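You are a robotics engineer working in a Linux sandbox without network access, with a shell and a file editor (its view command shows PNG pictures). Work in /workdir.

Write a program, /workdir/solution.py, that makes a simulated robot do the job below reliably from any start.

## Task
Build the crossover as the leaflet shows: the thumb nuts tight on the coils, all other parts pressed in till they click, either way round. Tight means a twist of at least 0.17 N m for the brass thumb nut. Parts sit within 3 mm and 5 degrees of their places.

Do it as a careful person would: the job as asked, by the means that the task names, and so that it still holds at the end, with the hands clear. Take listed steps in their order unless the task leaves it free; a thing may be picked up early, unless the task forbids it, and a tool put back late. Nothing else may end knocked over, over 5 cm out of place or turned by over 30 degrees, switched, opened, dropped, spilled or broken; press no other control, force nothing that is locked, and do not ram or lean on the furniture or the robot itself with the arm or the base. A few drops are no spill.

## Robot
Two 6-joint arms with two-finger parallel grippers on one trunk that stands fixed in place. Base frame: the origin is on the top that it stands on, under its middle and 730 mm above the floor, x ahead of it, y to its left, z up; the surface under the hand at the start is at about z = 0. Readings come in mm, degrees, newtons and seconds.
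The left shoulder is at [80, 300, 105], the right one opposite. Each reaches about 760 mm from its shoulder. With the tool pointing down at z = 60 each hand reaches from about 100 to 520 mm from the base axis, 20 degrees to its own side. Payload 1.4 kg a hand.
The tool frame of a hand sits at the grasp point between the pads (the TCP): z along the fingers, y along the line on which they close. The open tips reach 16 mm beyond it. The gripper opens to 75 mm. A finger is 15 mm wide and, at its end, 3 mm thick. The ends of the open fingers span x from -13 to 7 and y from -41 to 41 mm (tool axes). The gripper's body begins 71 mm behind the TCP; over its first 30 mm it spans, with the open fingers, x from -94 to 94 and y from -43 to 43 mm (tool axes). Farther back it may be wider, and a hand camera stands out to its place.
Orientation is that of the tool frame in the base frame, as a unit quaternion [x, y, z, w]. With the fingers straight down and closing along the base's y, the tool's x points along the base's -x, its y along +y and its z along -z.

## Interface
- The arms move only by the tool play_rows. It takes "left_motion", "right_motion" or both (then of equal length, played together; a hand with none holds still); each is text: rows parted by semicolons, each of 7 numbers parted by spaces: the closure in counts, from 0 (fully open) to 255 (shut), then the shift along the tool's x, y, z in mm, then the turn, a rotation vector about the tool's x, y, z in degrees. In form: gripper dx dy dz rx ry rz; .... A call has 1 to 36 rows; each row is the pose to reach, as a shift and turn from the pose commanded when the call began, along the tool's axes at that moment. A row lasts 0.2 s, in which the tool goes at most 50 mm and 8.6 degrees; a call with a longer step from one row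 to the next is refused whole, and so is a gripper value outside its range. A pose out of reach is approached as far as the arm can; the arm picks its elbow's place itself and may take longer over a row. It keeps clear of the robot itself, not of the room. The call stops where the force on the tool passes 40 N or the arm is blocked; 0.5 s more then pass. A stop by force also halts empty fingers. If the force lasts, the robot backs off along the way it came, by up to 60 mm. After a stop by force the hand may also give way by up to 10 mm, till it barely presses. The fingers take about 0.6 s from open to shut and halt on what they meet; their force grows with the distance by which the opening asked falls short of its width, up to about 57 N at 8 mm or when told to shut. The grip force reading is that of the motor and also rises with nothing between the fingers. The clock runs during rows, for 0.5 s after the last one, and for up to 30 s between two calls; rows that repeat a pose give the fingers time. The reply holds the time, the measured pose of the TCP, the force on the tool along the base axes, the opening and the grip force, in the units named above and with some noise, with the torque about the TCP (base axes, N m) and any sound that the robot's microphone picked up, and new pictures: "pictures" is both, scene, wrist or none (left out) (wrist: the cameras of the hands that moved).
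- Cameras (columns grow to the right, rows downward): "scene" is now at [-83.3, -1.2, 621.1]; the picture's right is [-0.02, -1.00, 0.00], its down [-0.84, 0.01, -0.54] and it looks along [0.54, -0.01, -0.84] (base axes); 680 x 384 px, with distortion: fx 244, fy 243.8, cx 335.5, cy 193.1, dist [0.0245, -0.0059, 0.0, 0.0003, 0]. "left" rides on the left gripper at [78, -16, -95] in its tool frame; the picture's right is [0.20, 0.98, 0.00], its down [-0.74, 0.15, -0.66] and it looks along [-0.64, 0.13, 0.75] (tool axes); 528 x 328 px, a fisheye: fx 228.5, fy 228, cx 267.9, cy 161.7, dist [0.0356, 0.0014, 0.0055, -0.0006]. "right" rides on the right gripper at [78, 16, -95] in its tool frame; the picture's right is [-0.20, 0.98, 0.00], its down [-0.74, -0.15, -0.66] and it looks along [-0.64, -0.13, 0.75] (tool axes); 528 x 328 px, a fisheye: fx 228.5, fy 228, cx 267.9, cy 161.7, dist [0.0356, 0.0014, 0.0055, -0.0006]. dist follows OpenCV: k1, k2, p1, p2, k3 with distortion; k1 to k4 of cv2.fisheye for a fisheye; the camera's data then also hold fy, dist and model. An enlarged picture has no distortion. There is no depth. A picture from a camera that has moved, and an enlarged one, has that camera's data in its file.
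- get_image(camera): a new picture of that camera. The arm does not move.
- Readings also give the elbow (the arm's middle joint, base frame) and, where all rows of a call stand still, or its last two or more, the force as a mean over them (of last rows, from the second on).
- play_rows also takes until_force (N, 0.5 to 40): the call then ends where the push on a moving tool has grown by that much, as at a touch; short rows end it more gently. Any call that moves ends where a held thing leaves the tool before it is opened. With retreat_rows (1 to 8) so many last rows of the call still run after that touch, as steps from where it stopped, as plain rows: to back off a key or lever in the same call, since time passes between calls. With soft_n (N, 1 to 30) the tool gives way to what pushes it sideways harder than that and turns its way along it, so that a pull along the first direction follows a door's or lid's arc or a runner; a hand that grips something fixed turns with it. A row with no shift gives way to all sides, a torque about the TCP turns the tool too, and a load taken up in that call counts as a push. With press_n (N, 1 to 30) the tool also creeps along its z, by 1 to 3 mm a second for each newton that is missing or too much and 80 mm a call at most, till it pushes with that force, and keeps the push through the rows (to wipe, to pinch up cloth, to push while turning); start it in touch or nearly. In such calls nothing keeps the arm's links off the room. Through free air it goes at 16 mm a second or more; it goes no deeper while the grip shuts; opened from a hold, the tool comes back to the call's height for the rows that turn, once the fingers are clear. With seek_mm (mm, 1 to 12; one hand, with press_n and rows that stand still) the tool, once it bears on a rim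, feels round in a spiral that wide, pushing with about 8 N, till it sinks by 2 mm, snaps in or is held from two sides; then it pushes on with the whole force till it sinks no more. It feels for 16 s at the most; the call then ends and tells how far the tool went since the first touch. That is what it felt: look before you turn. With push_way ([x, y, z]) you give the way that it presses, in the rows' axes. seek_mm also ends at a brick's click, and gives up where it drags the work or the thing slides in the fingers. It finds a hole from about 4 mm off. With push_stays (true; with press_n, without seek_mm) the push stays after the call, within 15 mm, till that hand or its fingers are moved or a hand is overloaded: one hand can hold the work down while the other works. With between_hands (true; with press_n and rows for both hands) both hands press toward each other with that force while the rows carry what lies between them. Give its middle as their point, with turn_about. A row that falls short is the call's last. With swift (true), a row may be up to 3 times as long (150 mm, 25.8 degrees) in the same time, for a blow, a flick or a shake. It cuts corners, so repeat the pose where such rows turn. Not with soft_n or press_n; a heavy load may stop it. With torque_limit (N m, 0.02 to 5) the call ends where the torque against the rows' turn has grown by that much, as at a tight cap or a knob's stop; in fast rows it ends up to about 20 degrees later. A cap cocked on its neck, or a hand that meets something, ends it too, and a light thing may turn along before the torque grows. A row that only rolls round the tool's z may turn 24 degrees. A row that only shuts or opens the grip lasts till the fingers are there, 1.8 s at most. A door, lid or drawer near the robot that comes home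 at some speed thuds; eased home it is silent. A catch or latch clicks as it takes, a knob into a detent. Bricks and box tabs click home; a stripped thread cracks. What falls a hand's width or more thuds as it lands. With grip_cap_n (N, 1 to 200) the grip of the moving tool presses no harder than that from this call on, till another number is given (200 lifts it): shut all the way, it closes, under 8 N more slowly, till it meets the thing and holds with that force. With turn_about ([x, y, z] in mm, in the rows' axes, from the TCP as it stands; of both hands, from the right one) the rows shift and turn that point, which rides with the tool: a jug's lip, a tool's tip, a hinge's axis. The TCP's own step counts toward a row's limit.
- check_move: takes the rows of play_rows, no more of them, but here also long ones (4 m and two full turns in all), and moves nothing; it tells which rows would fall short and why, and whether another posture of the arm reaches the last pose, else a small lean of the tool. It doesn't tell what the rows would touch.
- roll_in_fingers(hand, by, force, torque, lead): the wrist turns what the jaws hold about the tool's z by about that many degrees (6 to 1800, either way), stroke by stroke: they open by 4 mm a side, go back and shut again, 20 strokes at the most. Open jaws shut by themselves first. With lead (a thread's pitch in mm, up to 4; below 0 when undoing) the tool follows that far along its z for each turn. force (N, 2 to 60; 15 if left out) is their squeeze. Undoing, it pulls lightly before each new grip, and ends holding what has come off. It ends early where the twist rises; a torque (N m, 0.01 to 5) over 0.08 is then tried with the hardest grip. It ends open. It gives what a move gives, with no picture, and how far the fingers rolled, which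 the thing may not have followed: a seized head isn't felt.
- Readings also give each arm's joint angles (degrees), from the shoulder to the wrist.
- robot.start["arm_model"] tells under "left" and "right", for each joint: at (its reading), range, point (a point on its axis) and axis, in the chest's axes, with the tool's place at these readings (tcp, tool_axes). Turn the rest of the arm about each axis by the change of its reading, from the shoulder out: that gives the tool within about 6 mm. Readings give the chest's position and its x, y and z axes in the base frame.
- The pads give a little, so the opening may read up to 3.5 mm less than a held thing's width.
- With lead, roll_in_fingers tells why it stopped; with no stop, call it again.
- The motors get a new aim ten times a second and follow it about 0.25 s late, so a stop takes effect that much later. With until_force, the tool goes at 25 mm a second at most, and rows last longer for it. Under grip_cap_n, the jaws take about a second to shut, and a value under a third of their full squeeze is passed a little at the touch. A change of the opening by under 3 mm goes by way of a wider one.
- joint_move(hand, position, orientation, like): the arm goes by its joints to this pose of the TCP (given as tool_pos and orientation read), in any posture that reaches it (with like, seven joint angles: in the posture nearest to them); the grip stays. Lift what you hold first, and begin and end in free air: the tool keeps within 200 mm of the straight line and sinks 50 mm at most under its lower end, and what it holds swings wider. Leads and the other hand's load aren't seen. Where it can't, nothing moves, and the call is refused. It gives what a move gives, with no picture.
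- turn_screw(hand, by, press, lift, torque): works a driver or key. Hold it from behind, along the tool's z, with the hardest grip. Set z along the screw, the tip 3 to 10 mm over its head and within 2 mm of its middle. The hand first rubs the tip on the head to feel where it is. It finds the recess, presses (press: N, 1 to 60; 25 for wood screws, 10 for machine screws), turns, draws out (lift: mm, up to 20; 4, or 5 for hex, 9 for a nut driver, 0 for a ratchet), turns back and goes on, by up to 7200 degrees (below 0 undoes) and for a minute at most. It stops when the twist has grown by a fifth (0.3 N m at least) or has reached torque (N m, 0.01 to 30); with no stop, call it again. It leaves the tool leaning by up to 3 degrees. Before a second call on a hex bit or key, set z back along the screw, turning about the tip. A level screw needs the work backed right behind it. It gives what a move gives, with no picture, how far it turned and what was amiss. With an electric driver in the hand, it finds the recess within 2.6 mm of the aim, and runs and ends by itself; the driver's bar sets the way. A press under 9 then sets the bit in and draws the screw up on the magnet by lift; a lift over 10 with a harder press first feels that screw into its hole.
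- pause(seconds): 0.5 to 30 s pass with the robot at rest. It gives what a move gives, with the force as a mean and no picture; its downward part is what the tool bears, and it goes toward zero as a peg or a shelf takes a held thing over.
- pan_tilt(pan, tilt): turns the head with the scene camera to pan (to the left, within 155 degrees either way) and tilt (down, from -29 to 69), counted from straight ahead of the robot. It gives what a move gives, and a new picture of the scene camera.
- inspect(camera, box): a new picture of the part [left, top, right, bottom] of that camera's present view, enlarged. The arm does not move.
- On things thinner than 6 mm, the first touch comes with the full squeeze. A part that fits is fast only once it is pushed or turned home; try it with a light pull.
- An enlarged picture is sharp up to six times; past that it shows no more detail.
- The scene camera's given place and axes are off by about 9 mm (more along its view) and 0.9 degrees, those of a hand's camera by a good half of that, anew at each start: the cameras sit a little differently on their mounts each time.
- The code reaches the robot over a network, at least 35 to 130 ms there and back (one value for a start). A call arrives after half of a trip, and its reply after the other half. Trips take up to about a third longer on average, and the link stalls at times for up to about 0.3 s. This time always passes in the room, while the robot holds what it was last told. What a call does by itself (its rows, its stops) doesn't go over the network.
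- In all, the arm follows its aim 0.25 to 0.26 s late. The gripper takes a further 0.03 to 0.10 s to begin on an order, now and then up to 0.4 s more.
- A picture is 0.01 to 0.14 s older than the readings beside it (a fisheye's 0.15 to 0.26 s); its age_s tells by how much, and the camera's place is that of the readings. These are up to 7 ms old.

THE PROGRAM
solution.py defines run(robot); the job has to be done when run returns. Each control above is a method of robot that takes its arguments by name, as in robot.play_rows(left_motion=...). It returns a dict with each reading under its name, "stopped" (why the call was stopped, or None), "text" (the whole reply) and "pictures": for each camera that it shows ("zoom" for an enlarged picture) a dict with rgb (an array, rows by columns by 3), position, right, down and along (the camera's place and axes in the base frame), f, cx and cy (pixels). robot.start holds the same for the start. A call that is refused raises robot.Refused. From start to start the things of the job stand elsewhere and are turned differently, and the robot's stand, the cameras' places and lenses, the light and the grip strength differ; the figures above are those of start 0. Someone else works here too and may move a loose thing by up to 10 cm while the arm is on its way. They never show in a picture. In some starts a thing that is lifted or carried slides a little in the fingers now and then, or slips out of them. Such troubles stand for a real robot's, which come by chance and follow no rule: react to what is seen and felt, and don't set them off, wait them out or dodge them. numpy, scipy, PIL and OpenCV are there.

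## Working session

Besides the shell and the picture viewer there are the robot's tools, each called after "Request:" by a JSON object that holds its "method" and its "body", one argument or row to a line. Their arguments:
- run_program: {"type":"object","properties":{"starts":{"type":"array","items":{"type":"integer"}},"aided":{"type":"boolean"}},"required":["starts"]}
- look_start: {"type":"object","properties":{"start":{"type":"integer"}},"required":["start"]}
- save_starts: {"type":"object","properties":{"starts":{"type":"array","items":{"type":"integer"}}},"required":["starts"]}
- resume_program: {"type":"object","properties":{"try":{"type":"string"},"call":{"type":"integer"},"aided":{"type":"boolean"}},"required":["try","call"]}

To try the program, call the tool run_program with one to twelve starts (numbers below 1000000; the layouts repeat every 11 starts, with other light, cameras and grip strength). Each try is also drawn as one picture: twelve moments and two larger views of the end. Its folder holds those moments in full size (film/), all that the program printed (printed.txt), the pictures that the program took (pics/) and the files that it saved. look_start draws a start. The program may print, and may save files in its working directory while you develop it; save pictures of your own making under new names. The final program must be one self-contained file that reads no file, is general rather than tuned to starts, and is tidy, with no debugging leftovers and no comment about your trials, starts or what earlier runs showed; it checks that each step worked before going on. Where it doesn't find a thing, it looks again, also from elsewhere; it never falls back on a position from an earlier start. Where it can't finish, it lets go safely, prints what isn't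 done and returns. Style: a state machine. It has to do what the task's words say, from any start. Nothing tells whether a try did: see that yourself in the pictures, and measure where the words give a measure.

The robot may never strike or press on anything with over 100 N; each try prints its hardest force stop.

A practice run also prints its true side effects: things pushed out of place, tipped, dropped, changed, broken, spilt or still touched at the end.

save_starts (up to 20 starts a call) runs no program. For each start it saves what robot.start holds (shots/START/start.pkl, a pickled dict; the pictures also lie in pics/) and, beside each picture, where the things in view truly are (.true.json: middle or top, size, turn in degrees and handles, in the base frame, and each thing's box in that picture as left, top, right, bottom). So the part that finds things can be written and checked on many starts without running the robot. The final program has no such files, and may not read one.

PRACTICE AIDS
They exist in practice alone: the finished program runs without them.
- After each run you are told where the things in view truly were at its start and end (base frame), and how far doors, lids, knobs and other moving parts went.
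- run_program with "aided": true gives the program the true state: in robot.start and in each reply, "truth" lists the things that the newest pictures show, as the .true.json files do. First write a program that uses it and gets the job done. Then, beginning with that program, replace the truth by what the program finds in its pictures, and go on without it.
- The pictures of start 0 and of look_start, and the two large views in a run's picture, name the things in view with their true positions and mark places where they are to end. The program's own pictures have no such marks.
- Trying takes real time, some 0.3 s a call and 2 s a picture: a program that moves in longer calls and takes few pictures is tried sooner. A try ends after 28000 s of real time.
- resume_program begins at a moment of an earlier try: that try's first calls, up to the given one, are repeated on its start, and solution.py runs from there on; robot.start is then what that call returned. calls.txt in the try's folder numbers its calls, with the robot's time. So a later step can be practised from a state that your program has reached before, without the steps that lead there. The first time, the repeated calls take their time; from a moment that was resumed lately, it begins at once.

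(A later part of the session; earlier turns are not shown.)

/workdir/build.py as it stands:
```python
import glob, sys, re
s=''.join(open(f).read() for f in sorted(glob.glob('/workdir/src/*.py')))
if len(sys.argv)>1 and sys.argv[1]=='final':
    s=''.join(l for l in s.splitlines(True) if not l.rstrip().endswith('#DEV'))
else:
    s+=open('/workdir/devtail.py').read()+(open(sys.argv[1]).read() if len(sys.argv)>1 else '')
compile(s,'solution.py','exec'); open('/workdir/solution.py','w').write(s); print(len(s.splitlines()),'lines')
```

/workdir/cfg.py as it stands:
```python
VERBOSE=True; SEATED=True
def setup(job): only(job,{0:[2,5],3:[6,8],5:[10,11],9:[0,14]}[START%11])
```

```bash
cd /workdir && wc -l src/*.py devtail.py cfg.py build.py && cat src/a_geometry.py src/b_solids.py src/c_things.py
```

```text
  181 src/a_geometry.py
  118 src/b_solids.py
  232 src/c_things.py
  214 src/d_vision.py
  209 src/e_finding.py
   89 src/f_room.py
  252 src/g_arm.py
  145 src/h_planner.py
   69 src/i_head.py
  463 src/j_job.py
   49 devtail.py
    2 cfg.py
    7 build.py
 2030 total
import functools
import itertools
from collections import Counter
from dataclasses import dataclass

import cv2
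import numpy as np
from numpy.linalg import inv as inverse
from scipy import ndimage
from scipy.optimize import least_squares
from scipy.spatial import ConvexHull
from scipy.spatial.transform import Rotation

# ----------------------------------------------------------------------------
# Geometry. Poses are 4 x 4 matrices; lengths are in mm, angles in degrees.
# ----------------------------------------------------------------------------

X, Y, Z = np.eye(3)
DOWN = np.diag([-1.0, 1.0, -1.0])
HANDS = ("left", "right")


def pose(rotation=None, position=(0, 0, 0)):
    matrix = np.eye(4)
    matrix[:3, 3] = position
    if rotation is not None:
        matrix[:3, :3] = rotation
    return matrix


def shift(x=0.0, y=0.0, z=0.0):
    return pose(None, (x, y, z))


def turn(vector):
    """Rotation matrix of a rotation vector."""
    return cv2.Rodrigues(np.radians(np.asarray(vector, float)))[0]


def spin(x=0.0, y=0.0, z=0.0):
    return pose(turn((x, y, z)))


def turn_vector(rotation):
    return Rotation.from_matrix(rotation[..., :3, :3]).as_rotvec(degrees=True)


def step_of(matrix):
    """The shift and the turn of one pose or of a stack of them."""
    return np.concatenate([matrix[..., :3, 3], turn_vector(matrix)], -1)


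def motion(step):
    """The pose of a shift step[:3] and a turn step[3:]."""
    return pose(turn(step[3:]), step[:3])


def apply(matrix, points):
    return np.asarray(points, float) @ matrix[:3, :3].T + matrix[:3, 3]


def norm(vector):
    return np.linalg.norm(vector, axis=-1)


def unit(vector):
    vector = np.asarray(vector, float)
    return vector / np.maximum(norm(vector), 1e-9)[..., None]


def angle_between(a, b):
    return float(np.degrees(np.arccos(np.clip(unit(a) @ unit(b), -1, 1))))


def wrap(angle, period=360.0):
    return (angle + period / 2) % period - period / 2


def align(a, b):
    """The smallest rotation that takes direction a to direction b."""
    axis = np.cross(a, b)
    if norm(axis) < 1e-6:
        axis = np.cross(a, X if abs(a[0]) < 0.9 else Y)
    return turn(unit(axis) * angle_between(a, b))


def nudge(matrix, step, pivot):
    """The pose after a world shift step[:3] and a turn step[3:] about the pivot."""
    rotation = turn(step[3:])
    return pose(rotation, pivot + step[:3] - rotation @ pivot) @ matrix


def difference(a, b, pivot):
    """The step that nudges pose b into pose a."""
    delta = a @ inverse(b)
    return np.r_[apply(delta, pivot) - pivot, turn_vector(delta)]


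def blend(a, b, share):
    return nudge(a, share * difference(b, a, a[:3, 3]), a[:3, 3])


class Kinematics:
    """Closed-form kinematics of one arm, taken from the robot's own arm model.

    The joints are swing, shoulder, elbow, wrist pitch, wrist yaw and roll.
    """

    JOINTS = [0, 1, 3, 4, 5, 6]

    def __init__(self, model, chest):
        self.at = np.array(model["at"])[self.JOINTS]
        self.low, self.high = np.array(model["range"])[self.JOINTS].T
        self.points = apply(chest, np.array(model["point"])[self.JOINTS])
        self.axes = unit(np.array(model["axis"])[self.JOINTS] @ chest[:3, :3].T)
        tool_axes = Rotation.from_matrix(np.array(model["tool_axes"]).T).as_matrix()
        self.home = chest @ pose(tool_axes, model["tcp"])
        base, shoulder, elbow, pitch, yaw, roll = self.points
        wrist = roll + self.axes[5] * ((yaw - roll) @ self.axes[5])
        out = np.cross(self.axes[1], Z)
        self.base = np.r_[base[:2], shoulder[2]]
        self.shoulder_out = (shoulder - base) @ out
        links = np.array([elbow - shoulder, pitch - elbow, wrist - pitch])
        self.lengths = norm(links)
        self.wrist_in_tool = apply(inverse(self.home), wrist)
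        self.signs = np.array([self.axes[0, 2], 1, 1, 1, -self.axes[4] @ out,
                               self.axes[5] @ self.home[:3, 2]]).round()
        self.zero = self.at - self.signs * self._angles(self.home[None])[0]
        self.twists = np.zeros((6, 4, 4))
        self.twists[:, :3, :3] = np.cross(np.eye(3), self.axes[:, None])
        self.twists[:, :3, 3] = np.cross(self.points, self.axes)

    def _angles(self, tools):
        rotation = tools[:, :3, :3]
        wrist = rotation @ self.wrist_in_tool + tools[:, :3, 3] - self.base
        swing = np.arctan2(wrist[:, 1], wrist[:, 0])
        out = np.stack([np.cos(swing), np.sin(swing), 0 * swing], 1)
        side = np.cross(Z, out)
        along = rotation[:, :, 2]
        yaw = -np.arcsin(np.clip((along * side).sum(1), -1, 1))
        dip = np.arctan2(-along[:, 2], (along * out).sum(1))
        back = -np.sin(dip)[:, None] * out - np.cos(dip)[:, None] * Z
        roll = np.arctan2(-(rotation[:, :, 1] * back).sum(1), (rotation[:, :, 0] * back).sum(1))
        upper, fore, hand = self.lengths
        reach = norm(wrist[:, :2]) - self.shoulder_out - hand * np.cos(dip)
        rise = wrist[:, 2] + hand * np.sin(dip)
        cosine = (reach ** 2 + rise ** 2 - upper ** 2 - fore ** 2) / (2 * upper * fore)
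        bend = np.arccos(np.where(np.abs(cosine) <= 1, cosine, np.nan))
        lift = np.arctan2(rise, reach) + np.arctan2(fore * np.sin(bend), upper + fore * np.cos(bend))
        return np.degrees(np.stack([swing, -lift, bend, dip + lift - bend, yaw, roll], 1))

    def solve(self, tools):
        """Joint angles for one tool pose or a stack of them; NaN where out of reach."""
        tools = np.asarray(tools)
        joints = self.zero + self.signs * self._angles(tools.reshape(-1, 4, 4))
        return joints.reshape(*tools.shape[:-2], 6)

    def margin(self, joints):
        """Degrees left to the nearest joint limit."""
        room = np.minimum(joints - self.low, self.high - joints)
        room[..., 2] = np.minimum(room[..., 2], joints[..., 2] - 30)
        return np.nan_to_num(room.min(-1), nan=-90.0)

    def _links(self, joints):
        """How each link has moved from its place in the model."""
        angles = np.radians(joints - self.at)[..., None, None]
        links = np.eye(4) + np.sin(angles) * self.twists + (1 - np.cos(angles)) * (self.twists @ self.twists)
        for joint in range(1, 6):
            links[..., joint, :, :] = links[..., joint - 1, :, :] @ links[..., joint, :, :]
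        return links

    def tool(self, joints):
        return self._links(joints)[..., -1, :, :] @ self.home

    def levers(self, joints, point):
        """How fast a point of the tool moves with each joint, in mm to the radian."""
        links = self._links(joints)
        place = links[..., -1:, :3, :] @ (self.home @ np.r_[point, 1])
        axes = (links[..., :3, :3] @ self.axes[..., None])[..., 0]
        pivots = (links[..., :3, :3] @ self.points[..., None])[..., 0] + links[..., :3, 3]
        return np.cross(axes, place - pivots)


# ----------------------------------------------------------------------------
# Solids: what the things are made of, for predicting pictures and clearances.
# ----------------------------------------------------------------------------

class Hull:
    """The convex hull of some points."""

    def __init__(self, material, points):
        self.material = material
        self.points = np.array(points, float)
        self.planes = np.unique(ConvexHull(self.points).equations.round(5), axis=0)
        on = np.abs(self.points @ self.planes[:, :3].T + self.planes[:, 3]) < 0.02
        pairs = np.argwhere(np.triu(on.astype(int) @ on.T >= 2, 1))
        self.edges = self.points[pairs]
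        self.centre = (self.points.min(0) + self.points.max(0)) / 2
        self.bound = norm(self.points - self.centre).max()

    def hit(self, eye, rays):
        """Distance along each ray to the surface, and the normal there."""
        slope = rays @ self.planes[:, :3].T
        with np.errstate(divide="ignore", invalid="ignore"):
            reach = -(self.planes[:, :3] @ eye + self.planes[:, 3]) / slope
        entering = np.where(slope < 0, reach, -np.inf)
        near, far = entering.max(1), np.where(slope >= 0, reach, np.inf).min(1)
        return np.where((near <= far) & (near > 0), near, np.inf), self.planes[entering.argmax(1), :3]

    def outline(self, eye):
        return self.edges

    def distance(self, points):
        return (points @ self.planes[:, :3].T + self.planes[:, 3]).max(-1)


class Drum:
    """An upright cylinder, a tube if it has a bore."""

    def __init__(self, material, radius, low, high, at=(0, 0), bore=0.0):
        self.material, self.radius, self.bore = material, radius, bore
        self.low, self.high = low, high
        self.centre = np.r_[at, (low + high) / 2]
        self.bound = np.hypot(radius, (high - low) / 2)
        self.points = np.vstack([self._rim(radius, z, 16)[:-1] for z in (low, high)])
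        rims = [self._rim(r, z, int(np.clip(5 * r, 16, 120)))
                for r in filter(None, (radius, bore))
                for z in ([high] if high - low < 0.3 else [low, high])]
        self.edges = np.concatenate([np.stack([rim[:-1], rim[1:]], 1) for rim in rims])

    def _rim(self, radius, z, count):
        angles = np.linspace(0, 2 * np.pi, count + 1)
        return np.c_[self.centre[:2] + radius * np.c_[np.cos(angles), np.sin(angles)], 0 * angles + z]

    def hit(self, eye, rays):
        start, flat = eye[:2] - self.centre[:2], rays[:, :2]
        square = np.maximum((flat ** 2).sum(1), 1e-12)
        closest = -(flat @ start) / square
        with np.errstate(divide="ignore", invalid="ignore"):
            outer, inner = (np.sqrt(closest ** 2 - (start @ start - r ** 2) / square)
                            for r in (self.radius, self.bore))
            ends = (np.array([[self.low], [self.high]]) - eye[2]) / rays[:, 2]
        near = np.maximum(closest - outer, ends.min(0))
        far = np.minimum(closest + outer, ends.max(0))
        in_bore = (np.abs(near - closest) < inner) & (self.bore > 0)
        near = np.where(in_bore, closest + inner, near)
        radial = np.c_[unit(start + np.nan_to_num(near)[:, None] * flat), 0 * near]
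        normal = np.where((near == ends.min(0))[:, None], -np.sign(rays[:, 2:]) * Z,
                          np.where(in_bore[:, None], -radial, radial))
        return np.where((near <= far) & (near > 0), near, np.inf), normal

    def outline(self, eye):
        away = eye[:2] - self.centre[:2]
        if norm(away) <= self.radius or self.high - self.low < 0.3:
            return self.edges
        angles = np.arctan2(away[1], away[0]) + np.array([-1, 1]) * np.arccos(self.radius / norm(away))
        sides = self.centre[:2] + self.radius * np.c_[np.cos(angles), np.sin(angles)]
        return np.concatenate([self.edges, [[[*side, self.low], [*side, self.high]] for side in sides]])

    def distance(self, points):
        offset = points - self.centre
        return np.maximum(norm(offset[..., :2]) - self.radius,
                          np.abs(offset[..., 2]) - (self.high - self.low) / 2)


def box(material, size, low, high, at=(0, 0)):
    corners = np.array(list(itertools.product((-0.5, 0.5), repeat=3)))
    return Hull(material, corners * np.r_[size, high - low] + np.r_[at, (low + high) / 2])


@dataclass
class Body:
    """Solids at a pose."""
    solids: list
    pose: np.ndarray

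    def distance(self, points):
        local = apply(inverse(self.pose), points)
        return np.min([solid.distance(local) for solid in self.solids], axis=0)


def cast(bodies, eye, rays):
    """What each ray meets first: depth, body number, material number and normal."""
    depth = np.full(len(rays), np.inf)
    owner, material = np.full((2, len(rays)), -1)
    normal = np.zeros((len(rays), 3))
    for number, body in enumerate(bodies):
        local_eye, local_rays = apply(inverse(body.pose), eye), rays @ body.pose[:3, :3]
        for solid in body.solids:
            way = solid.centre - local_eye
            chosen = np.flatnonzero((local_rays @ way) ** 2 >= way @ way - solid.bound ** 2)
            if len(chosen):
                reach, facing = solid.hit(local_eye, local_rays[chosen])
                nearer = reach < depth[chosen]
                chosen = chosen[nearer]
                depth[chosen], owner[chosen] = reach[nearer], number
                material[chosen] = MATERIALS.index(solid.material)
                normal[chosen] = facing[nearer] @ body.pose[:3, :3].T
    return depth, owner, material, normal


# ----------------------------------------------------------------------------
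# The kit. The board's frame lies in the middle of its top: x away from the
# robot, y to the left. A part's frame lies in its middle, z up.
# ----------------------------------------------------------------------------

PALETTE = {
    "mat": (113, 117, 125), "wood": (134, 113, 90), "board": (36, 80, 54), "white": (200, 195, 188),
    "black": (37, 36, 36), "brass": (120, 92, 40), "copper": (124, 64, 30), "green": (71, 136, 75),
    "orange": (200, 106, 40), "yellow": (161, 131, 33), "blue": (46, 71, 128), "red": (135, 43, 38),
    "trace": (52, 112, 72), "steel": (140, 141, 142), "finger": (50, 49, 51), "bore": (62, 56, 46),
}
MATERIALS = list(PALETTE)
METALS = ("brass", "copper", "steel")


def colour_of(rgb):
    """Log brightness and two coordinates of hue, which count for more since shade leaves them alone."""
    basis = np.array([[1 / 3, 1 / 3, 1 / 3], [3 ** 0.5, 0, -3 ** 0.5], [-1, 2, -1]], np.float32)
    return np.log(np.asarray(rgb, np.float32) + 10) @ basis.T


COLOURS = colour_of(list(PALETTE.values()))

BOARD_SIZE, MAT_SIZE = (160, 310), (330, 740)
MAT_TOP, TABLE_TOP = -12.0, -23.0
WORK_LOW, WORK_HIGH = np.array([-290, -420]), np.array([290, 400])
TABLE_SIDES = (-420, 384)
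STUDS = {"large coil": (40, 85), "medium coil": (40, 8), "small coil": (40, -60)}
COILS = {"large coil": (29, 30), "medium coil": (24, 26), "small coil": (19, 22)}
RINGS = {"yellow": (-37, 95), "blue": (-37, 47), "red": (-37, 3), "black": (-37, -36)}
CANS = {"yellow": (17, 45), "blue": (14.5, 40), "red": (12, 35), "black": (10.5, 30)}
CLIPS = [(-40, -72), (-40, -105)]
TERMINALS = [(0, 139), (0, -139)]
FUSE_HOLDER = (48, -112)
STUD_END, RING_HEIGHT, WALL_HEIGHT = 11.0, 8.0, 6.0


def board_solids():
    solids = [box("board", BOARD_SIZE, -1.6, 0), box("wood", BOARD_SIZE, MAT_TOP, -1.6)]
    solids += [box("trace", (4.8, 240), 0, 0.03, (x, 0)) for x in (1.7, -68.2)]
    solids += [Drum("steel", 2.7, 0, 0.8, (72 * a, 147 * b)) for a in (-1, 1) for b in (-1, 1)]
    for name, (x, y) in STUDS.items():
        radius, height = COILS[name]
        solids += [Drum("brass", 3.1, height, height + STUD_END, (x, y)),
                   Drum("board", 3.0, 0, height, (x, y)),
                   Drum("white", radius + 1.5, 0, 0.06, (x - 0.25, y), radius - 0.2),
                   box("trace", (36, 4.8), 0, 0.03, (21, y))]
    for colour, (x, y) in RINGS.items():
        radius = CANS[colour][0] + 0.35
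        solids += [Drum("white", radius + 4, 0, RING_HEIGHT, (x, y), radius),
                   Drum(colour, radius, 0, 0.1, (x, y)), box("trace", (70, 4.8), 0, 0.03, (-33, y))]
    for (x, y), side in itertools.product(CLIPS, (-1, 1)):
        solids += [box("brass", (30, 2.4), 0, WALL_HEIGHT, (x, y + 7.65 * side)),
                   box("brass", (2.4, 8), 0, WALL_HEIGHT, (x + 25.6 * side, y))]
    sockets = [(*at, 36.9, 16.9) for at in TERMINALS] + [(*FUSE_HOLDER, 10.9, 28.9)]
    for (x, y, length, width), side in itertools.product(sockets, (-1, 1)):
        solids += [box("black", (length + 4, 2), 0, WALL_HEIGHT, (x, y + side * (width / 2 + 1))),
                   box("black", (2, width), 0, WALL_HEIGHT, (x + side * (length / 2 + 1), y))]
    return solids


def mat_solids():
    """The mat on its panel, with the cradle that holds the board."""
    length, width = np.array(MAT_SIZE) / 2

    def outline(inset, heights):
        corner = [(20 * np.cos(a) - 20 - inset, 20 * np.sin(a) - 20 - inset) for a in np.radians([0, 45, 90])]
        return [(a * (length + x), b * (width + y), z)
                for x, y in corner for a in (-1, 1) for b in (-1, 1) for z in heights]

    solids = [Hull("mat", outline(1.5, (MAT_TOP - 1, MAT_TOP))), Hull("wood", outline(0, (TABLE_TOP, MAT_TOP - 0.5)))]
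    for side in (-1, 1):
        solids += [box("black", (6, 124), MAT_TOP, MAT_TOP + 8, (84 * side, 0)),
                   box("black", (64, 6), MAT_TOP, MAT_TOP + 8, (0, 159 * side))]
    return solids


def table_solids():
    """The table over a dark floor."""
    right, left = TABLE_SIDES
    return [box("wood", (1200, left - right), TABLE_TOP - 20, TABLE_TOP, (100, (left + right) / 2)),
            box("black", (20000, 20000), -760, -750)]


def leaflet_solids():
    """A slanted card with its props. Its frame lies in the middle of its foot."""
    return [Hull("white", [(x, y, z) for y in (-211, 211) for x, z in ((0, 0), (0, 8), (146, 264), (146, 0))])]


def coil_solids(radius, height):
    top = height / 2
    return [Drum("white", radius, top - 1.5, top, bore=3.5), Drum("white", radius, -top, 1.5 - top, bore=3.5),
            Drum("copper", radius - 1.4, 1.5 - top, top - 1.5), Drum("bore", 3.5, 0.1 - top, top - 0.1)]


def nut_solids():
    return [Drum("brass", 12.2, -1.2, 9.1, bore=3.3), Drum("brass", 6.3, -6.3, -1.2),
            Drum("brass", 9, -9.5, -6.3, bore=3.3), Drum("bore", 3.3, -9.4, 9.0)]


def can_solids(colour, radius, height):
    top = height / 2 - 0.4
    return [Drum(colour, radius, -top, top), Drum("steel", 0.47 * radius, top + 0.3, top + 0.4)]


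def resistor_solids():
    return [box("white", (38.6, 11.6), -8.1, 8.1),
            *(box("steel", (4.4, 11.5), -8.25, 8.25, (x, 0)) for x in (-21.5, 21.5))]


def terminal_solids():
    return [box("green", (35.6, 15.6), -9.75, 9.7),
            *(Drum("steel", 2.55, 9.7, 11, (x, 0)) for x in (-13.5, -4.5, 4.5, 13.5))]


def fuse_solids():
    return [box("orange", (27.5, 9.5), -5.8, 10.7), box("steel", (27.5, 9.5), -10.7, -5.8)]


@dataclass(eq=False)
class Kind:
    """A kind of part. A reversible one may go in upside down; handle is the height at which it is held."""
    name: str
    size: tuple
    solids: list
    reversible: bool = False
    handle: float = 0.0

    def __post_init__(self):
        self.round = self.size[0] == self.size[1]
        self.spins = np.array([spin(z=angle) for angle in range(0, 360, 15 if self.round else 180)])
        self.symmetries = np.concatenate([self.spins, self.spins @ spin(x=180)][:1 + self.reversible])
        self.points = np.vstack([solid.points for solid in self.solids])
        self.bound = norm(self.points).max()
        self.colours = sorted({MATERIALS.index(solid.material) for solid in self.solids
                               if solid.material not in ("steel", "bore")})

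    def rests(self, step):
        """The orientations in which it can lie on level ground, the upright ones first."""
        bases = [(np.eye(4), True), (spin(x=90), False)]
        bases += [] if self.reversible else [(spin(x=180), True)]
        bases += [] if self.round else [(spin(y=90), False)]
        for base, axis_up in bases:
            period = step if axis_up and self.round else 180 if axis_up or self.reversible else 360
            for angle in range(0, period, step):
                yield spin(z=angle) @ base

    def tilt(self, orientation):
        """How far it is from upright."""
        tilt = angle_between(orientation[:3, 2], Z)
        return min(tilt, 180 - tilt) if self.reversible else tilt

    def twin(self, matrix, model):
        """Of the poses that look the same, the one nearest to a model."""
        if self.reversible and matrix[:3, 2] @ model[:3, 2] < 0:
            matrix = matrix @ spin(x=180)
        relative = matrix[:3, :3].T @ model[:3, :3]
        angle = np.degrees(np.arctan2(relative[1, 0] - relative[0, 1], relative[0, 0] + relative[1, 1]))
        return matrix @ spin(z=angle if self.round else 180 * round(angle / 180))

    def below(self, orientation):
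        """How far it reaches below its middle."""
        return -(self.points @ orientation[2, :3]).min()

    def levelled(self, matrix, ground):
        """The pose that it falls into on level ground."""
        axes = np.vstack([matrix[:3, :3].T, -matrix[:3, :3].T])
        up = axes[axes[:, 2].argmax()]
        if self.round and abs(matrix[2, 2]) < 0.7:
            up = unit(Z - matrix[2, 2] * matrix[:3, 2])
        rotation = align(up, Z) @ matrix[:3, :3]
        return pose(rotation, (*matrix[:2, 3], ground + self.below(rotation)))


@dataclass(eq=False)
class Place:
    """Where a part is to end, and how far it slides in to get there."""
    kind: Kind
    at: tuple
    floor: float
    depth: float
    fixing: str
    heading: float = 0.0

    @property
    def pose(self):
        return shift(*self.at, self.floor + self.kind.size[2] / 2) @ spin(z=self.heading)

    @property
    def hover(self):
        """How far above its place a part is carried."""
        return self.depth + 14


def kit_places():
    """The places in the leaflet's order."""
    nut = Kind("thumb nut", (25, 25, 19), nut_solids(), handle=4.0)
    resistor = Kind("resistor", (48, 12, 17), resistor_solids(), reversible=True)
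    terminal = Kind("terminal block", (36, 16, 20), terminal_solids())
    fuse = Kind("fuse", (28, 10, 22), fuse_solids())
    places = [Place(Kind(name, (2 * radius, 2 * radius, height), coil_solids(radius, height), True),
                    STUDS[name], 0, height + STUD_END, "loose") for name, (radius, height) in COILS.items()]
    places += [Place(nut, STUDS[name], height, STUD_END, "thread") for name, (_, height) in COILS.items()]
    places += [Place(resistor, at, 0, WALL_HEIGHT, "click") for at in CLIPS]
    places += [Place(terminal, at, 0, WALL_HEIGHT, "click") for at in TERMINALS]
    places += [Place(fuse, FUSE_HOLDER, 0, WALL_HEIGHT, "click", 90)]
    for colour, (radius, height) in reversed(CANS.items()):
        can = Kind(f"{colour} capacitor", (2 * radius, 2 * radius, height), can_solids(colour, radius, height))
        places.append(Place(can, RINGS[colour], 0, RING_HEIGHT, "click"))
    return places


def ground_level(point):
    """Height of the board, the mat or the table under a point."""
    for size, level in ((BOARD_SIZE, 0.0), (MAT_SIZE, MAT_TOP)):
        if (np.abs(point[:2]) < np.array(size) / 2).all():
            return level
    return TABLE_TOP


def uphill(point, radius):
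    """The way towards a step in the ground near a point; zero if there is none."""
    ways = [turn((0, 0, angle)) @ X for angle in range(0, 360, 30)]
    rise = sum(ground_level(point + radius * way) * way for way in ways)
    return unit(rise) if norm(rise) > 1 else np.zeros(3)


BOARD, MAT, TABLE, LEAFLET = board_solids(), mat_solids(), table_solids(), leaflet_solids()
GROUND, PLACES = MAT + TABLE, kit_places()
KINDS = list(dict.fromkeys(place.kind for place in PLACES))
```

```bash
cd /workdir && cat src/d_vision.py src/e_finding.py
```

```text
# ----------------------------------------------------------------------------
# Pictures, and fitting a body's pose to the edges in them.
# ----------------------------------------------------------------------------

def camera_pose(picture):
    axes = np.array([picture["right"], picture["down"], picture["along"]]).T
    return pose(Rotation.from_matrix(axes).as_matrix(), picture["position"])


def mosaic(tiles):
    """One picture made of overlapping enlargements from the same camera."""
    f = np.mean([tile["f"] for tile in tiles])
    corners = np.array([(np.array([(0, 0), tile["rgb"].shape[1::-1]]) - (tile["cx"], tile["cy"])) * f / tile["f"]
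                        for tile in tiles])
    low = corners.min((0, 1))
    width, height = (corners.max((0, 1)) - low - 1).astype(int)
    total = np.zeros((height, width, 4), np.float32)
    for tile, corner in zip(tiles, corners[:, 0]):
        inset = [np.minimum(np.arange(size), np.arange(size)[::-1]) for size in tile["rgb"].shape[:2]]
        weight = np.minimum(np.minimum.outer(*inset), 12)[..., None] ** 2
        layer = np.dstack([tile["rgb"] * weight, weight]).astype(np.float32)
        total += cv2.warpAffine(layer, np.c_[np.eye(2) * f / tile["f"], corner - low], (width, height))
    rgb = (total[..., :3] / np.maximum(total[..., 3:], 1e-6)).astype(np.uint8)
    return dict(tiles[0], rgb=rgb, f=f, cx=-low[0], cy=-low[1])


class View:
    """An undistorted picture with its camera's pose."""

    def __init__(self, picture, camera):
        self.pose = camera
        self.f, self.middle = picture["f"], np.array([picture["cx"], picture["cy"]])
        self.rgb = np.asarray(picture["rgb"])
        self.size = np.array(self.rgb.shape[1::-1])
        self.colours = colour_of(self.rgb)
        self.light = np.zeros(3, np.float32)
        self._blurred = {}

    @property
    def eye(self):
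        return self.pose[:3, 3]

    def project(self, points):
        local = apply(inverse(self.pose), points)
        return self.middle + self.f * local[..., :2] / np.maximum(local[..., 2:], 1.0)

    def rays(self, pixels):
        flat = (np.asarray(pixels) - self.middle) / self.f
        return unit(np.concatenate([flat, np.ones_like(flat[..., :1])], -1)) @ self.pose[:3, :3].T

    def scale(self, point):
        """Pixels to the mm at a point."""
        return self.f / norm(point - self.eye)

    def slide(self, matrix, pixels, level=None):
        """The pose moved by so many pixels, to a given height or at its present one."""
        ray = self.rays(self.project(matrix[:3, 3]) + pixels)
        level = matrix[2, 3] if level is None else level
        return pose(matrix[:3, :3], self.eye + ray * (level - self.eye[2]) / ray[2])

    def inside(self, pixels, border=2):
        return ((pixels >= border) & (pixels <= self.size - 1 - border)).all(-1)

    def sample(self, pixels, blur):
        blur = round(blur * 4) / 4
        if blur not in self._blurred:
            self._blurred[blur] = cv2.GaussianBlur(self.colours, (0, 0), blur)
        return cv2.remap(self._blurred[blur], pixels.astype(np.float32), None, cv2.INTER_LINEAR,
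                         borderMode=cv2.BORDER_REPLICATE) - self.light


@dataclass
class Edges:
    """Points on a body's visible edges, with the steps of hue and brightness expected across each."""
    points: np.ndarray
    pixels: np.ndarray
    normals: np.ndarray
    hues: np.ndarray
    lights: np.ndarray

    @property
    def sure(self):
        """Which of them must show in any light."""
        return np.hypot(norm(self.hues), np.clip(0, *self.lights.T)) > 0.2


def visible_edges(view, body, others, spacing):
    eye = apply(inverse(body.pose), view.eye)
    segments = np.concatenate([solid.outline(eye) for solid in body.solids])
    along = segments[:, 1] - segments[:, 0]
    ends = view.project(apply(body.pose, segments))
    lengths = np.minimum(norm(ends[:, 1] - ends[:, 0]), 2000)
    total = np.cumsum(lengths)
    marks = np.arange(spacing / 2, total[-1], spacing)
    index = np.searchsorted(total, marks)
    points = segments[index, 1] - along[index] * ((total[index] - marks) / lengths[index])[:, None]
    pixels = view.project(apply(body.pose, points))
    seen = view.inside(pixels, 4)
    points, pixels, index = points[seen], pixels[seen], index[seen]
    tangent = unit(view.project(apply(body.pose, points + 0.1 * unit(along[index]))) - pixels)
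    normals = np.c_[tangent[:, 1], -tangent[:, 0]]
    rays = view.rays(np.vstack([pixels - 0.25 * normals, pixels + 0.25 * normals]))
    depth, owner, material, facing = (a.reshape(2, len(points), *a.shape[1:])
                                      for a in cast([body, *others], view.eye, rays))
    distance = norm(points - eye)
    slack = 0.3 + distance / view.f
    visible = (((owner == 0) & (np.abs(depth - distance) < 4 * slack)).any(0)
               & (depth > distance - 4 * slack).all(0) & (material >= 0).all(0))
    crease = ((facing[0] * facing[1]).sum(1) < 0.8) & (material[0] != MATERIALS.index("finger"))
    keep = visible & ((material[0] != material[1]) | crease)
    shade = COLOURS[material[:, keep]]
    shade[..., 0] += 0.45 * (facing[:, keep, 2] - 1)
    steps = shade[1] - shade[0]
    doubt = np.where(np.isin(MATERIALS, METALS)[material[:, keep]].any(0), 0.6, 0.3)
    return Edges(points[keep], pixels[keep], normals[keep], steps[:, 1:],
                 steps[:, :1] + doubt[:, None] * (-1, 1))


def edge_strength(change, edges):
    """How well changes of colour match the expected steps."""
    light, hue = change[..., 0], change[..., 1:]
    expected = np.clip(1.4 * light, edges.lights[:, :1], edges.lights[:, 1:])
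    size = np.sqrt((edges.hues ** 2).sum(1)[:, None] + expected ** 2) + 1e-6
    match = np.maximum((hue @ edges.hues[:, :, None])[..., 0] + light * expected, 0) / size
    return match * match * match / (np.einsum("...i,...i", change, change) + 1e-9) / np.maximum(size, 0.6)


def edge_profiles(view, edges, step, count=12):
    """Edge strength at offsets along each edge's normal."""
    offsets = step * np.arange(-count - 1, count + 2)
    line = view.sample(edges.pixels[:, None] + offsets[:, None] * edges.normals[:, None], 0.3 + 0.5 * step)
    return offsets[1:-1], edge_strength(line[:, 2:] - line[:, :-2], edges)


def best_shift(view, edges, reach, step):
    """The shift of the whole outline in the picture that meets most edges, and how well."""
    grid = step * np.arange(-int(reach / step), int(reach / step) + 1)
    shifts = np.stack(np.meshgrid(grid, grid), -1).reshape(-1, 2)
    moved = edges.pixels[:, None] + shifts
    across = step * edges.normals[:, None]
    blur = 0.3 + 0.5 * step
    change = view.sample(moved + across, blur) - view.sample(moved - across, blur)
    merit = (np.minimum(edge_strength(change, edges), 0.5) - 0.12).sum(0)
    return shifts[merit.argmax()], merit.max()


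def information(shift_spread, turn_spread, axes=np.eye(3), about=np.zeros(3)):
    """Weight matrix of a pose known to these spreads along and about the axes, at a point off its origin."""
    local = np.block([[axes.T, axes.T @ np.radians(np.cross(np.eye(3), about)).T], [np.zeros((3, 3)), axes.T]])
    local /= np.r_[np.ones(3) * shift_spread, np.ones(3) * turn_spread][:, None]
    return local.T @ local


@dataclass
class Fit:
    pose: np.ndarray
    support: float
    weight: np.ndarray
    evidence: float


def fit_pose(view, body, others, prior, steps, spacing=5.0, expected=None):
    """Move the body until its edges lie on those of the picture.

    prior weighs the departure from the expected pose, by default the first one.
    steps are the pixel sizes of the search, from coarse to fine.
    """
    now = body.pose
    expected = now if expected is None else expected
    result = Fit(now, 0.0, np.zeros((6, 6)), 0.0)
    for step in steps:
        edges = visible_edges(view, Body(body.solids, now), others, spacing)
        if len(edges.points) < 12:
            return Fit(now, 0.0, np.zeros((6, 6)), 0.0)
        offsets, strength = edge_profiles(view, edges, step)
        peak = (strength[:, 1:-1] >= strength[:, :-2]) & (strength[:, 1:-1] > strength[:, 2:])
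        curve = np.minimum(strength[:, :-2] - 2 * strength[:, 1:-1] + strength[:, 2:], -1e-6)
        places = offsets[1:-1] + step * np.clip((strength[:, :-2] - strength[:, 2:]) / (2 * curve), -0.5, 0.5)
        merit = peak * np.minimum(strength[:, 1:-1], 0.6) ** 2
        for spread in step * np.array([5, 4, 3, 2.2, 1.6, 1.2]):
            points, pivot = apply(now, edges.points), now[:3, 3]
            pixels = view.project(points)
            gaps = places - ((pixels - edges.pixels) * edges.normals).sum(1)[:, None]
            share = merit * np.exp(-0.5 * (gaps / spread) ** 2)
            share /= share.sum(1, keepdims=True) + 0.006
            trust = share.sum(1)
            local = apply(inverse(view.pose), points)
            gradient = np.c_[edges.normals, -(edges.normals * local[:, :2]).sum(1) / local[:, 2]]
            gradient = (gradient * view.f / local[:, 2:]) @ view.pose[:3, :3].T
            jacobian = np.c_[gradient, np.radians(np.cross(points - pivot, gradient))]
            scale = min(1.0, 60 / len(points)) / (0.5 * spread) ** 2
            weight = scale * (jacobian.T * trust) @ jacobian
            pull = scale * jacobian.T @ (share * gaps).sum(1) + prior @ difference(expected, now, pivot)
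            now = nudge(now, np.linalg.solve(weight + prior, pull), pivot)
        sure = edges.sure
        result = Fit(now, trust[sure].sum() / max(sure.sum(), 10), weight,
                     (trust - 0.5) @ np.where(sure, 1, 0.6) * spacing)
    return result


def search_pose(view, guesses, solids, others, reach, step, spacing=9.0):
    """Of some guessed poses, each shifted by up to so many pixels, the one that meets most edges."""
    best, found = -np.inf, guesses[0]
    for guess in guesses:
        edges = visible_edges(view, Body(solids, guess), others, spacing)
        if len(edges.points) >= 12:
            pixels, merit = best_shift(view, edges, reach, step)
            if merit > best:
                anchor = apply(guess, edges.points.mean(0))
                moved = view.eye + view.rays(view.project(anchor) + pixels) * norm(anchor - view.eye)
                best, found = merit, shift(*(moved - anchor)) @ guess
    return found


# ----------------------------------------------------------------------------
# Finding parts: colours tell where to look, outlines what lies there and how.
# ----------------------------------------------------------------------------

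@dataclass(eq=False)
class Part:
    kind: Kind
    pose: np.ndarray
    score: float = 0.0
    support: float = 0.0
    colour: float = 0.0

    @property
    def solids(self):
        return self.kind.solids

    @property
    def position(self):
        return self.pose[:3, 3]

    @property
    def quality(self):
        return self.support + 0.5 * self.colour

    @property
    def convincing(self):
        return self.support > 0.5 and self.colour > 0.15


def colour_costs(colours):
    """How unlike each material the colours are, allowing for glare and for light off the wood."""
    glossy = colour_of(np.hypot(list(PALETTE.values()), 100))
    tinted = COLOURS + np.outer(np.isin(MATERIALS, ("white", "black", "steel")), (-0.3, 0.3, 0))
    shade = np.where(np.isin(MATERIALS, METALS), 0.7, 0.42)
    costs = []
    for looks, penalty in ((COLOURS, 0.0), (glossy, 2.5), (tinted, 1.0)):
        saturations = norm(looks[:, 1:])
        along = colours[:, 1:] @ unit(looks[:, 1:]).T
        across = (colours[:, 1:] ** 2).sum(1, keepdims=True) - along ** 2
        costs.append(((along - saturations) / (0.1 + 0.18 * saturations)) ** 2 + penalty
                     + across / (0.1 + 0.03 * saturations) ** 2 + ((colours[:, :1] - looks[:, 0]) / shade) ** 2)
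    return np.min(costs, axis=0)


def pixel_grid(low, high, step):
    return np.stack(np.meshgrid(np.arange(low[0], high[0], step), np.arange(low[1], high[1], step)), -1)


def near(view, bodies, point, radius):
    """The bodies, cut down to the solids that can show around a point."""
    way = unit(point - view.eye)
    spread = radius / norm(point - view.eye)
    chosen = []
    for body in bodies:
        ways = apply(body.pose, [solid.centre for solid in body.solids]) - view.eye
        bounds = np.array([solid.bound for solid in body.solids])
        keep = norm(np.cross(ways, way)) < bounds + spread * (norm(ways) + bounds)
        if keep.any():
            chosen.append(Body(list(itertools.compress(body.solids, keep)), body.pose))
    return chosen


class Finder:
    """Looks for loose parts in one view, given the bodies that are known to be there.

    doubt is how far the ground may lie above or below its expected height.
    """

    def __init__(self, view, known, around, doubt):
        self.view, self.known, self.doubt = view, list(known), doubt
        self.cell = 2.0 * view.scale(around)
        self.grid = pixel_grid((0, 0), view.size, self.cell)
        rays = view.rays(self.grid).reshape(-1, 3)
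        depth, _, expected, _ = cast(self.known, view.eye, rays)
        points = view.eye + rays * np.minimum(depth, 1e4)[:, None]
        self.expected = expected.reshape(self.grid.shape[:2])
        view.light = np.zeros(3, np.float32)
        colours = view.sample(self.grid, 0.3 * self.cell).reshape(-1, 3)
        plain = (np.isin(expected, [MATERIALS.index(name) for name in ("mat", "wood", "board")])
                 & (np.abs(points[:, :2]) < np.array(MAT_SIZE) / 2 + (60, 0)).all(1))
        if plain.sum() > 50:
            view.light = np.median(colours[plain] - COLOURS[expected[plain]], axis=0).astype(np.float32)
        likeness = np.exp(-0.5 * colour_costs(colours - view.light))
        likeness[:, MATERIALS.index("trace"):] = 0
        likeness /= likeness.sum(1, keepdims=True) + 1e-3
        likeness[np.arange(len(expected)), expected] = 0
        self.likeness = likeness.reshape(*self.grid.shape[:2], -1).astype(np.float32)

    def spots(self, kind):
        """Points on the table at which the kind's colours gather, the strongest first."""
        size = min(kind.size) / 2.0
        likeness = self.likeness[..., kind.colours].sum(-1)
        heap = cv2.GaussianBlur(likeness, (0, 0), 0.4 * size) - cv2.GaussianBlur(likeness, (0, 0), 0.6 * kind.bound)
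        peaks = (heap == ndimage.maximum_filter(heap, int(kind.bound * 0.8) | 1)) & (heap > 0.08)
        rays = self.view.rays(self.grid[peaks][np.argsort(-heap[peaks])])
        rays = rays[rays[:, 2] < -0.15]
        points = self.view.eye + rays * ((MAT_TOP + kind.size[2] / 2 - self.view.eye[2]) / rays[:, 2:])
        return points[((points[:, :2] > WORK_LOW) & (points[:, :2] < WORK_HIGH)).all(1)]

    def find_all(self, kinds):
        """A part for each entry of a list of kinds, as far as they show; the clear cases are settled first."""
        found = []
        for least, tries in ((1.0, 1), (0.8, 8)):
            missing = Counter(kinds) - Counter(part.kind for part in found)
            for kind in sorted(missing, key=lambda kind: -np.prod(kind.size)):
                found += self.find(kind, missing[kind], self.spots(kind)[:missing[kind] + tries], least)
        return found

    def find(self, kind, count, spots, least=0.8):
        """Up to so many parts of a kind."""
        found = []
        for spot in spots:
            if sum(part.quality > 1.05 for part in found) >= count:
                break
            if all(norm((spot - part.position)[:2]) > 0.7 * kind.bound for part in found):
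                part = self.recognise(kind, spot)
                if part and part.convincing and part.quality > least and all(
                        norm(part.position - other.position) > 0.8 * min(kind.size) for other in found):
                    found.append(part)
        found = sorted(found, key=lambda part: -part.score)[:count]
        for part in found:
            self.claim(part)
        return found

    def claim(self, part):
        """Count the part as known from now on."""
        self.known.append(part)
        rays = self.view.rays(self.grid).reshape(-1, 3)
        covered = (cast([part], self.view.eye, rays)[1] == 0).reshape(self.grid.shape[:2])
        self.likeness[ndimage.binary_dilation(covered)] = 0

    def recognise(self, kind, spot):
        """The pose that best explains the picture around a spot."""
        view, scale = self.view, self.view.scale(spot)
        others = near(view, self.known, spot, 2 * kind.bound)
        rests = list(kind.rests(20))
        rise = uphill(spot, kind.bound + 14)
        if rise.any():
            rests += [spin(*(lean * np.cross(rise, Z))) @ rest
                      for rest in rests if kind.tilt(rest) < 1 for lean in (12, 24)]
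        guesses = []
        for rest in rests:
            guess = self.lay(kind, pose(rest[:3, :3], spot), 0)
            edges = visible_edges(view, Body(kind.solids, guess), others, 0.16 * kind.bound * scale)
            if len(edges.points) >= 10:
                pixels, merit = best_shift(view, edges, 0.36 * kind.bound * scale, 0.07 * kind.bound * scale)
                guesses.append((merit, self.lay(kind, guess, pixels)))
        tried = []
        for _, guess in sorted(guesses, key=lambda guess: -guess[0]):
            ups = [kind.twin(other, guess)[:3, 2] for other in tried]
            if len(tried) < 5 and all(angle_between(up, guess[:3, 2]) > (8 if abs(up[2]) > 0.5 else 50) for up in ups):
                tried.append(guess)
        parts = [self.refine(kind, guess, others) for guess in tried]
        return max(parts, key=lambda part: part.score, default=None)

    def lay(self, kind, matrix, pixels):
        """The pose moved by so many pixels and put down on the ground there."""
        leaning = 5 < kind.tilt(matrix) < 45
        for level in (0.0, MAT_TOP, TABLE_TOP):
            laid = self.view.slide(matrix, pixels, level + kind.below(matrix))
            lowest = apply(laid, kind.points[(kind.points @ laid[2, :3]).argmin()])
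            if ground_level(lowest if leaning else laid[:3, 3]) >= level:
                break
        return laid

    def settle(self, kind, matrix, others):
        """The pose moved along the line of sight to the nearest touch with the ground."""
        ray = unit(matrix[:3, 3] - self.view.eye)
        moves = np.arange(-20, 20.1, 0.5)
        points = apply(matrix, kind.points) + moves[:, None, None] * ray
        gaps = np.min([body.distance(points).min(1) for body in others], axis=0)
        touches = moves[:-1][(gaps[:-1] > 0.3) & (gaps[1:] <= 0.3)]
        return shift(*(ray * min(touches, key=abs, default=0))) @ matrix

    def refine(self, kind, guess, others):
        """Fit a part that lies flat or, where the ground is uneven, leans."""
        view, scale = self.view, self.view.scale(guess[:3, 3])
        steps, spacing = np.maximum(scale * np.array([0.9, 0.55, 0.3]), 0.8), 0.08 * kind.bound * scale
        flat = np.abs(guess[2, :3]).max() > 0.999
        prior = information((8, 8, self.doubt), (0.5, 0.5, 20))
        if uphill(guess[:3, 3], kind.bound + 3).any() or ground_level(guess[:3, 3]) == 0 or not flat:
            prior = information((8, 8, self.doubt), (8, 8, 20))
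            guess = fit_pose(view, Body(kind.solids, guess), others, prior, steps[:2], spacing).pose
            guess, steps = self.settle(kind, guess, others), steps[1:]
        part = self.judge(kind, fit_pose(view, Body(kind.solids, guess), others, prior, steps, spacing), others)
        part.score *= 1.05 if kind.tilt(part.pose) < 30 else 1.0
        return part

    def judge(self, kind, fit, others):
        """Weigh the colours that a fitted part covers and the edges that it meets."""
        view, scale = self.view, self.view.scale(fit.pose[:3, 3])
        corners = view.project(apply(fit.pose, kind.points))
        step = 0.06 * kind.bound * scale
        grid = pixel_grid(corners.min(0), corners.max(0), step).reshape(-1, 2)
        grid = grid[view.inside(grid)]
        rays = view.rays(grid)
        depth, _, material, _ = cast([Body(kind.solids, fit.pose)], view.eye, rays)
        behind, _, ground, _ = cast(others, view.eye, rays)
        seen = (depth < behind + 3) & (material >= 0)
        coloured = np.isin(material[seen], kind.colours)
        if coloured.sum() < 20:
            return Part(kind, fit.pose)
        costs = colour_costs(view.sample(grid[seen][None], 0.3 * step)[0])
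        index = np.arange(seen.sum())
        agreement = np.clip((np.minimum(costs[index, ground[seen]], 10) - costs[index, material[seen]]) / 5, -1, 1)
        score = agreement.sum() * (step / scale) ** 2 + 6 * fit.evidence / scale
        return Part(kind, fit.pose, score, fit.support, agreement[coloured].mean())
```

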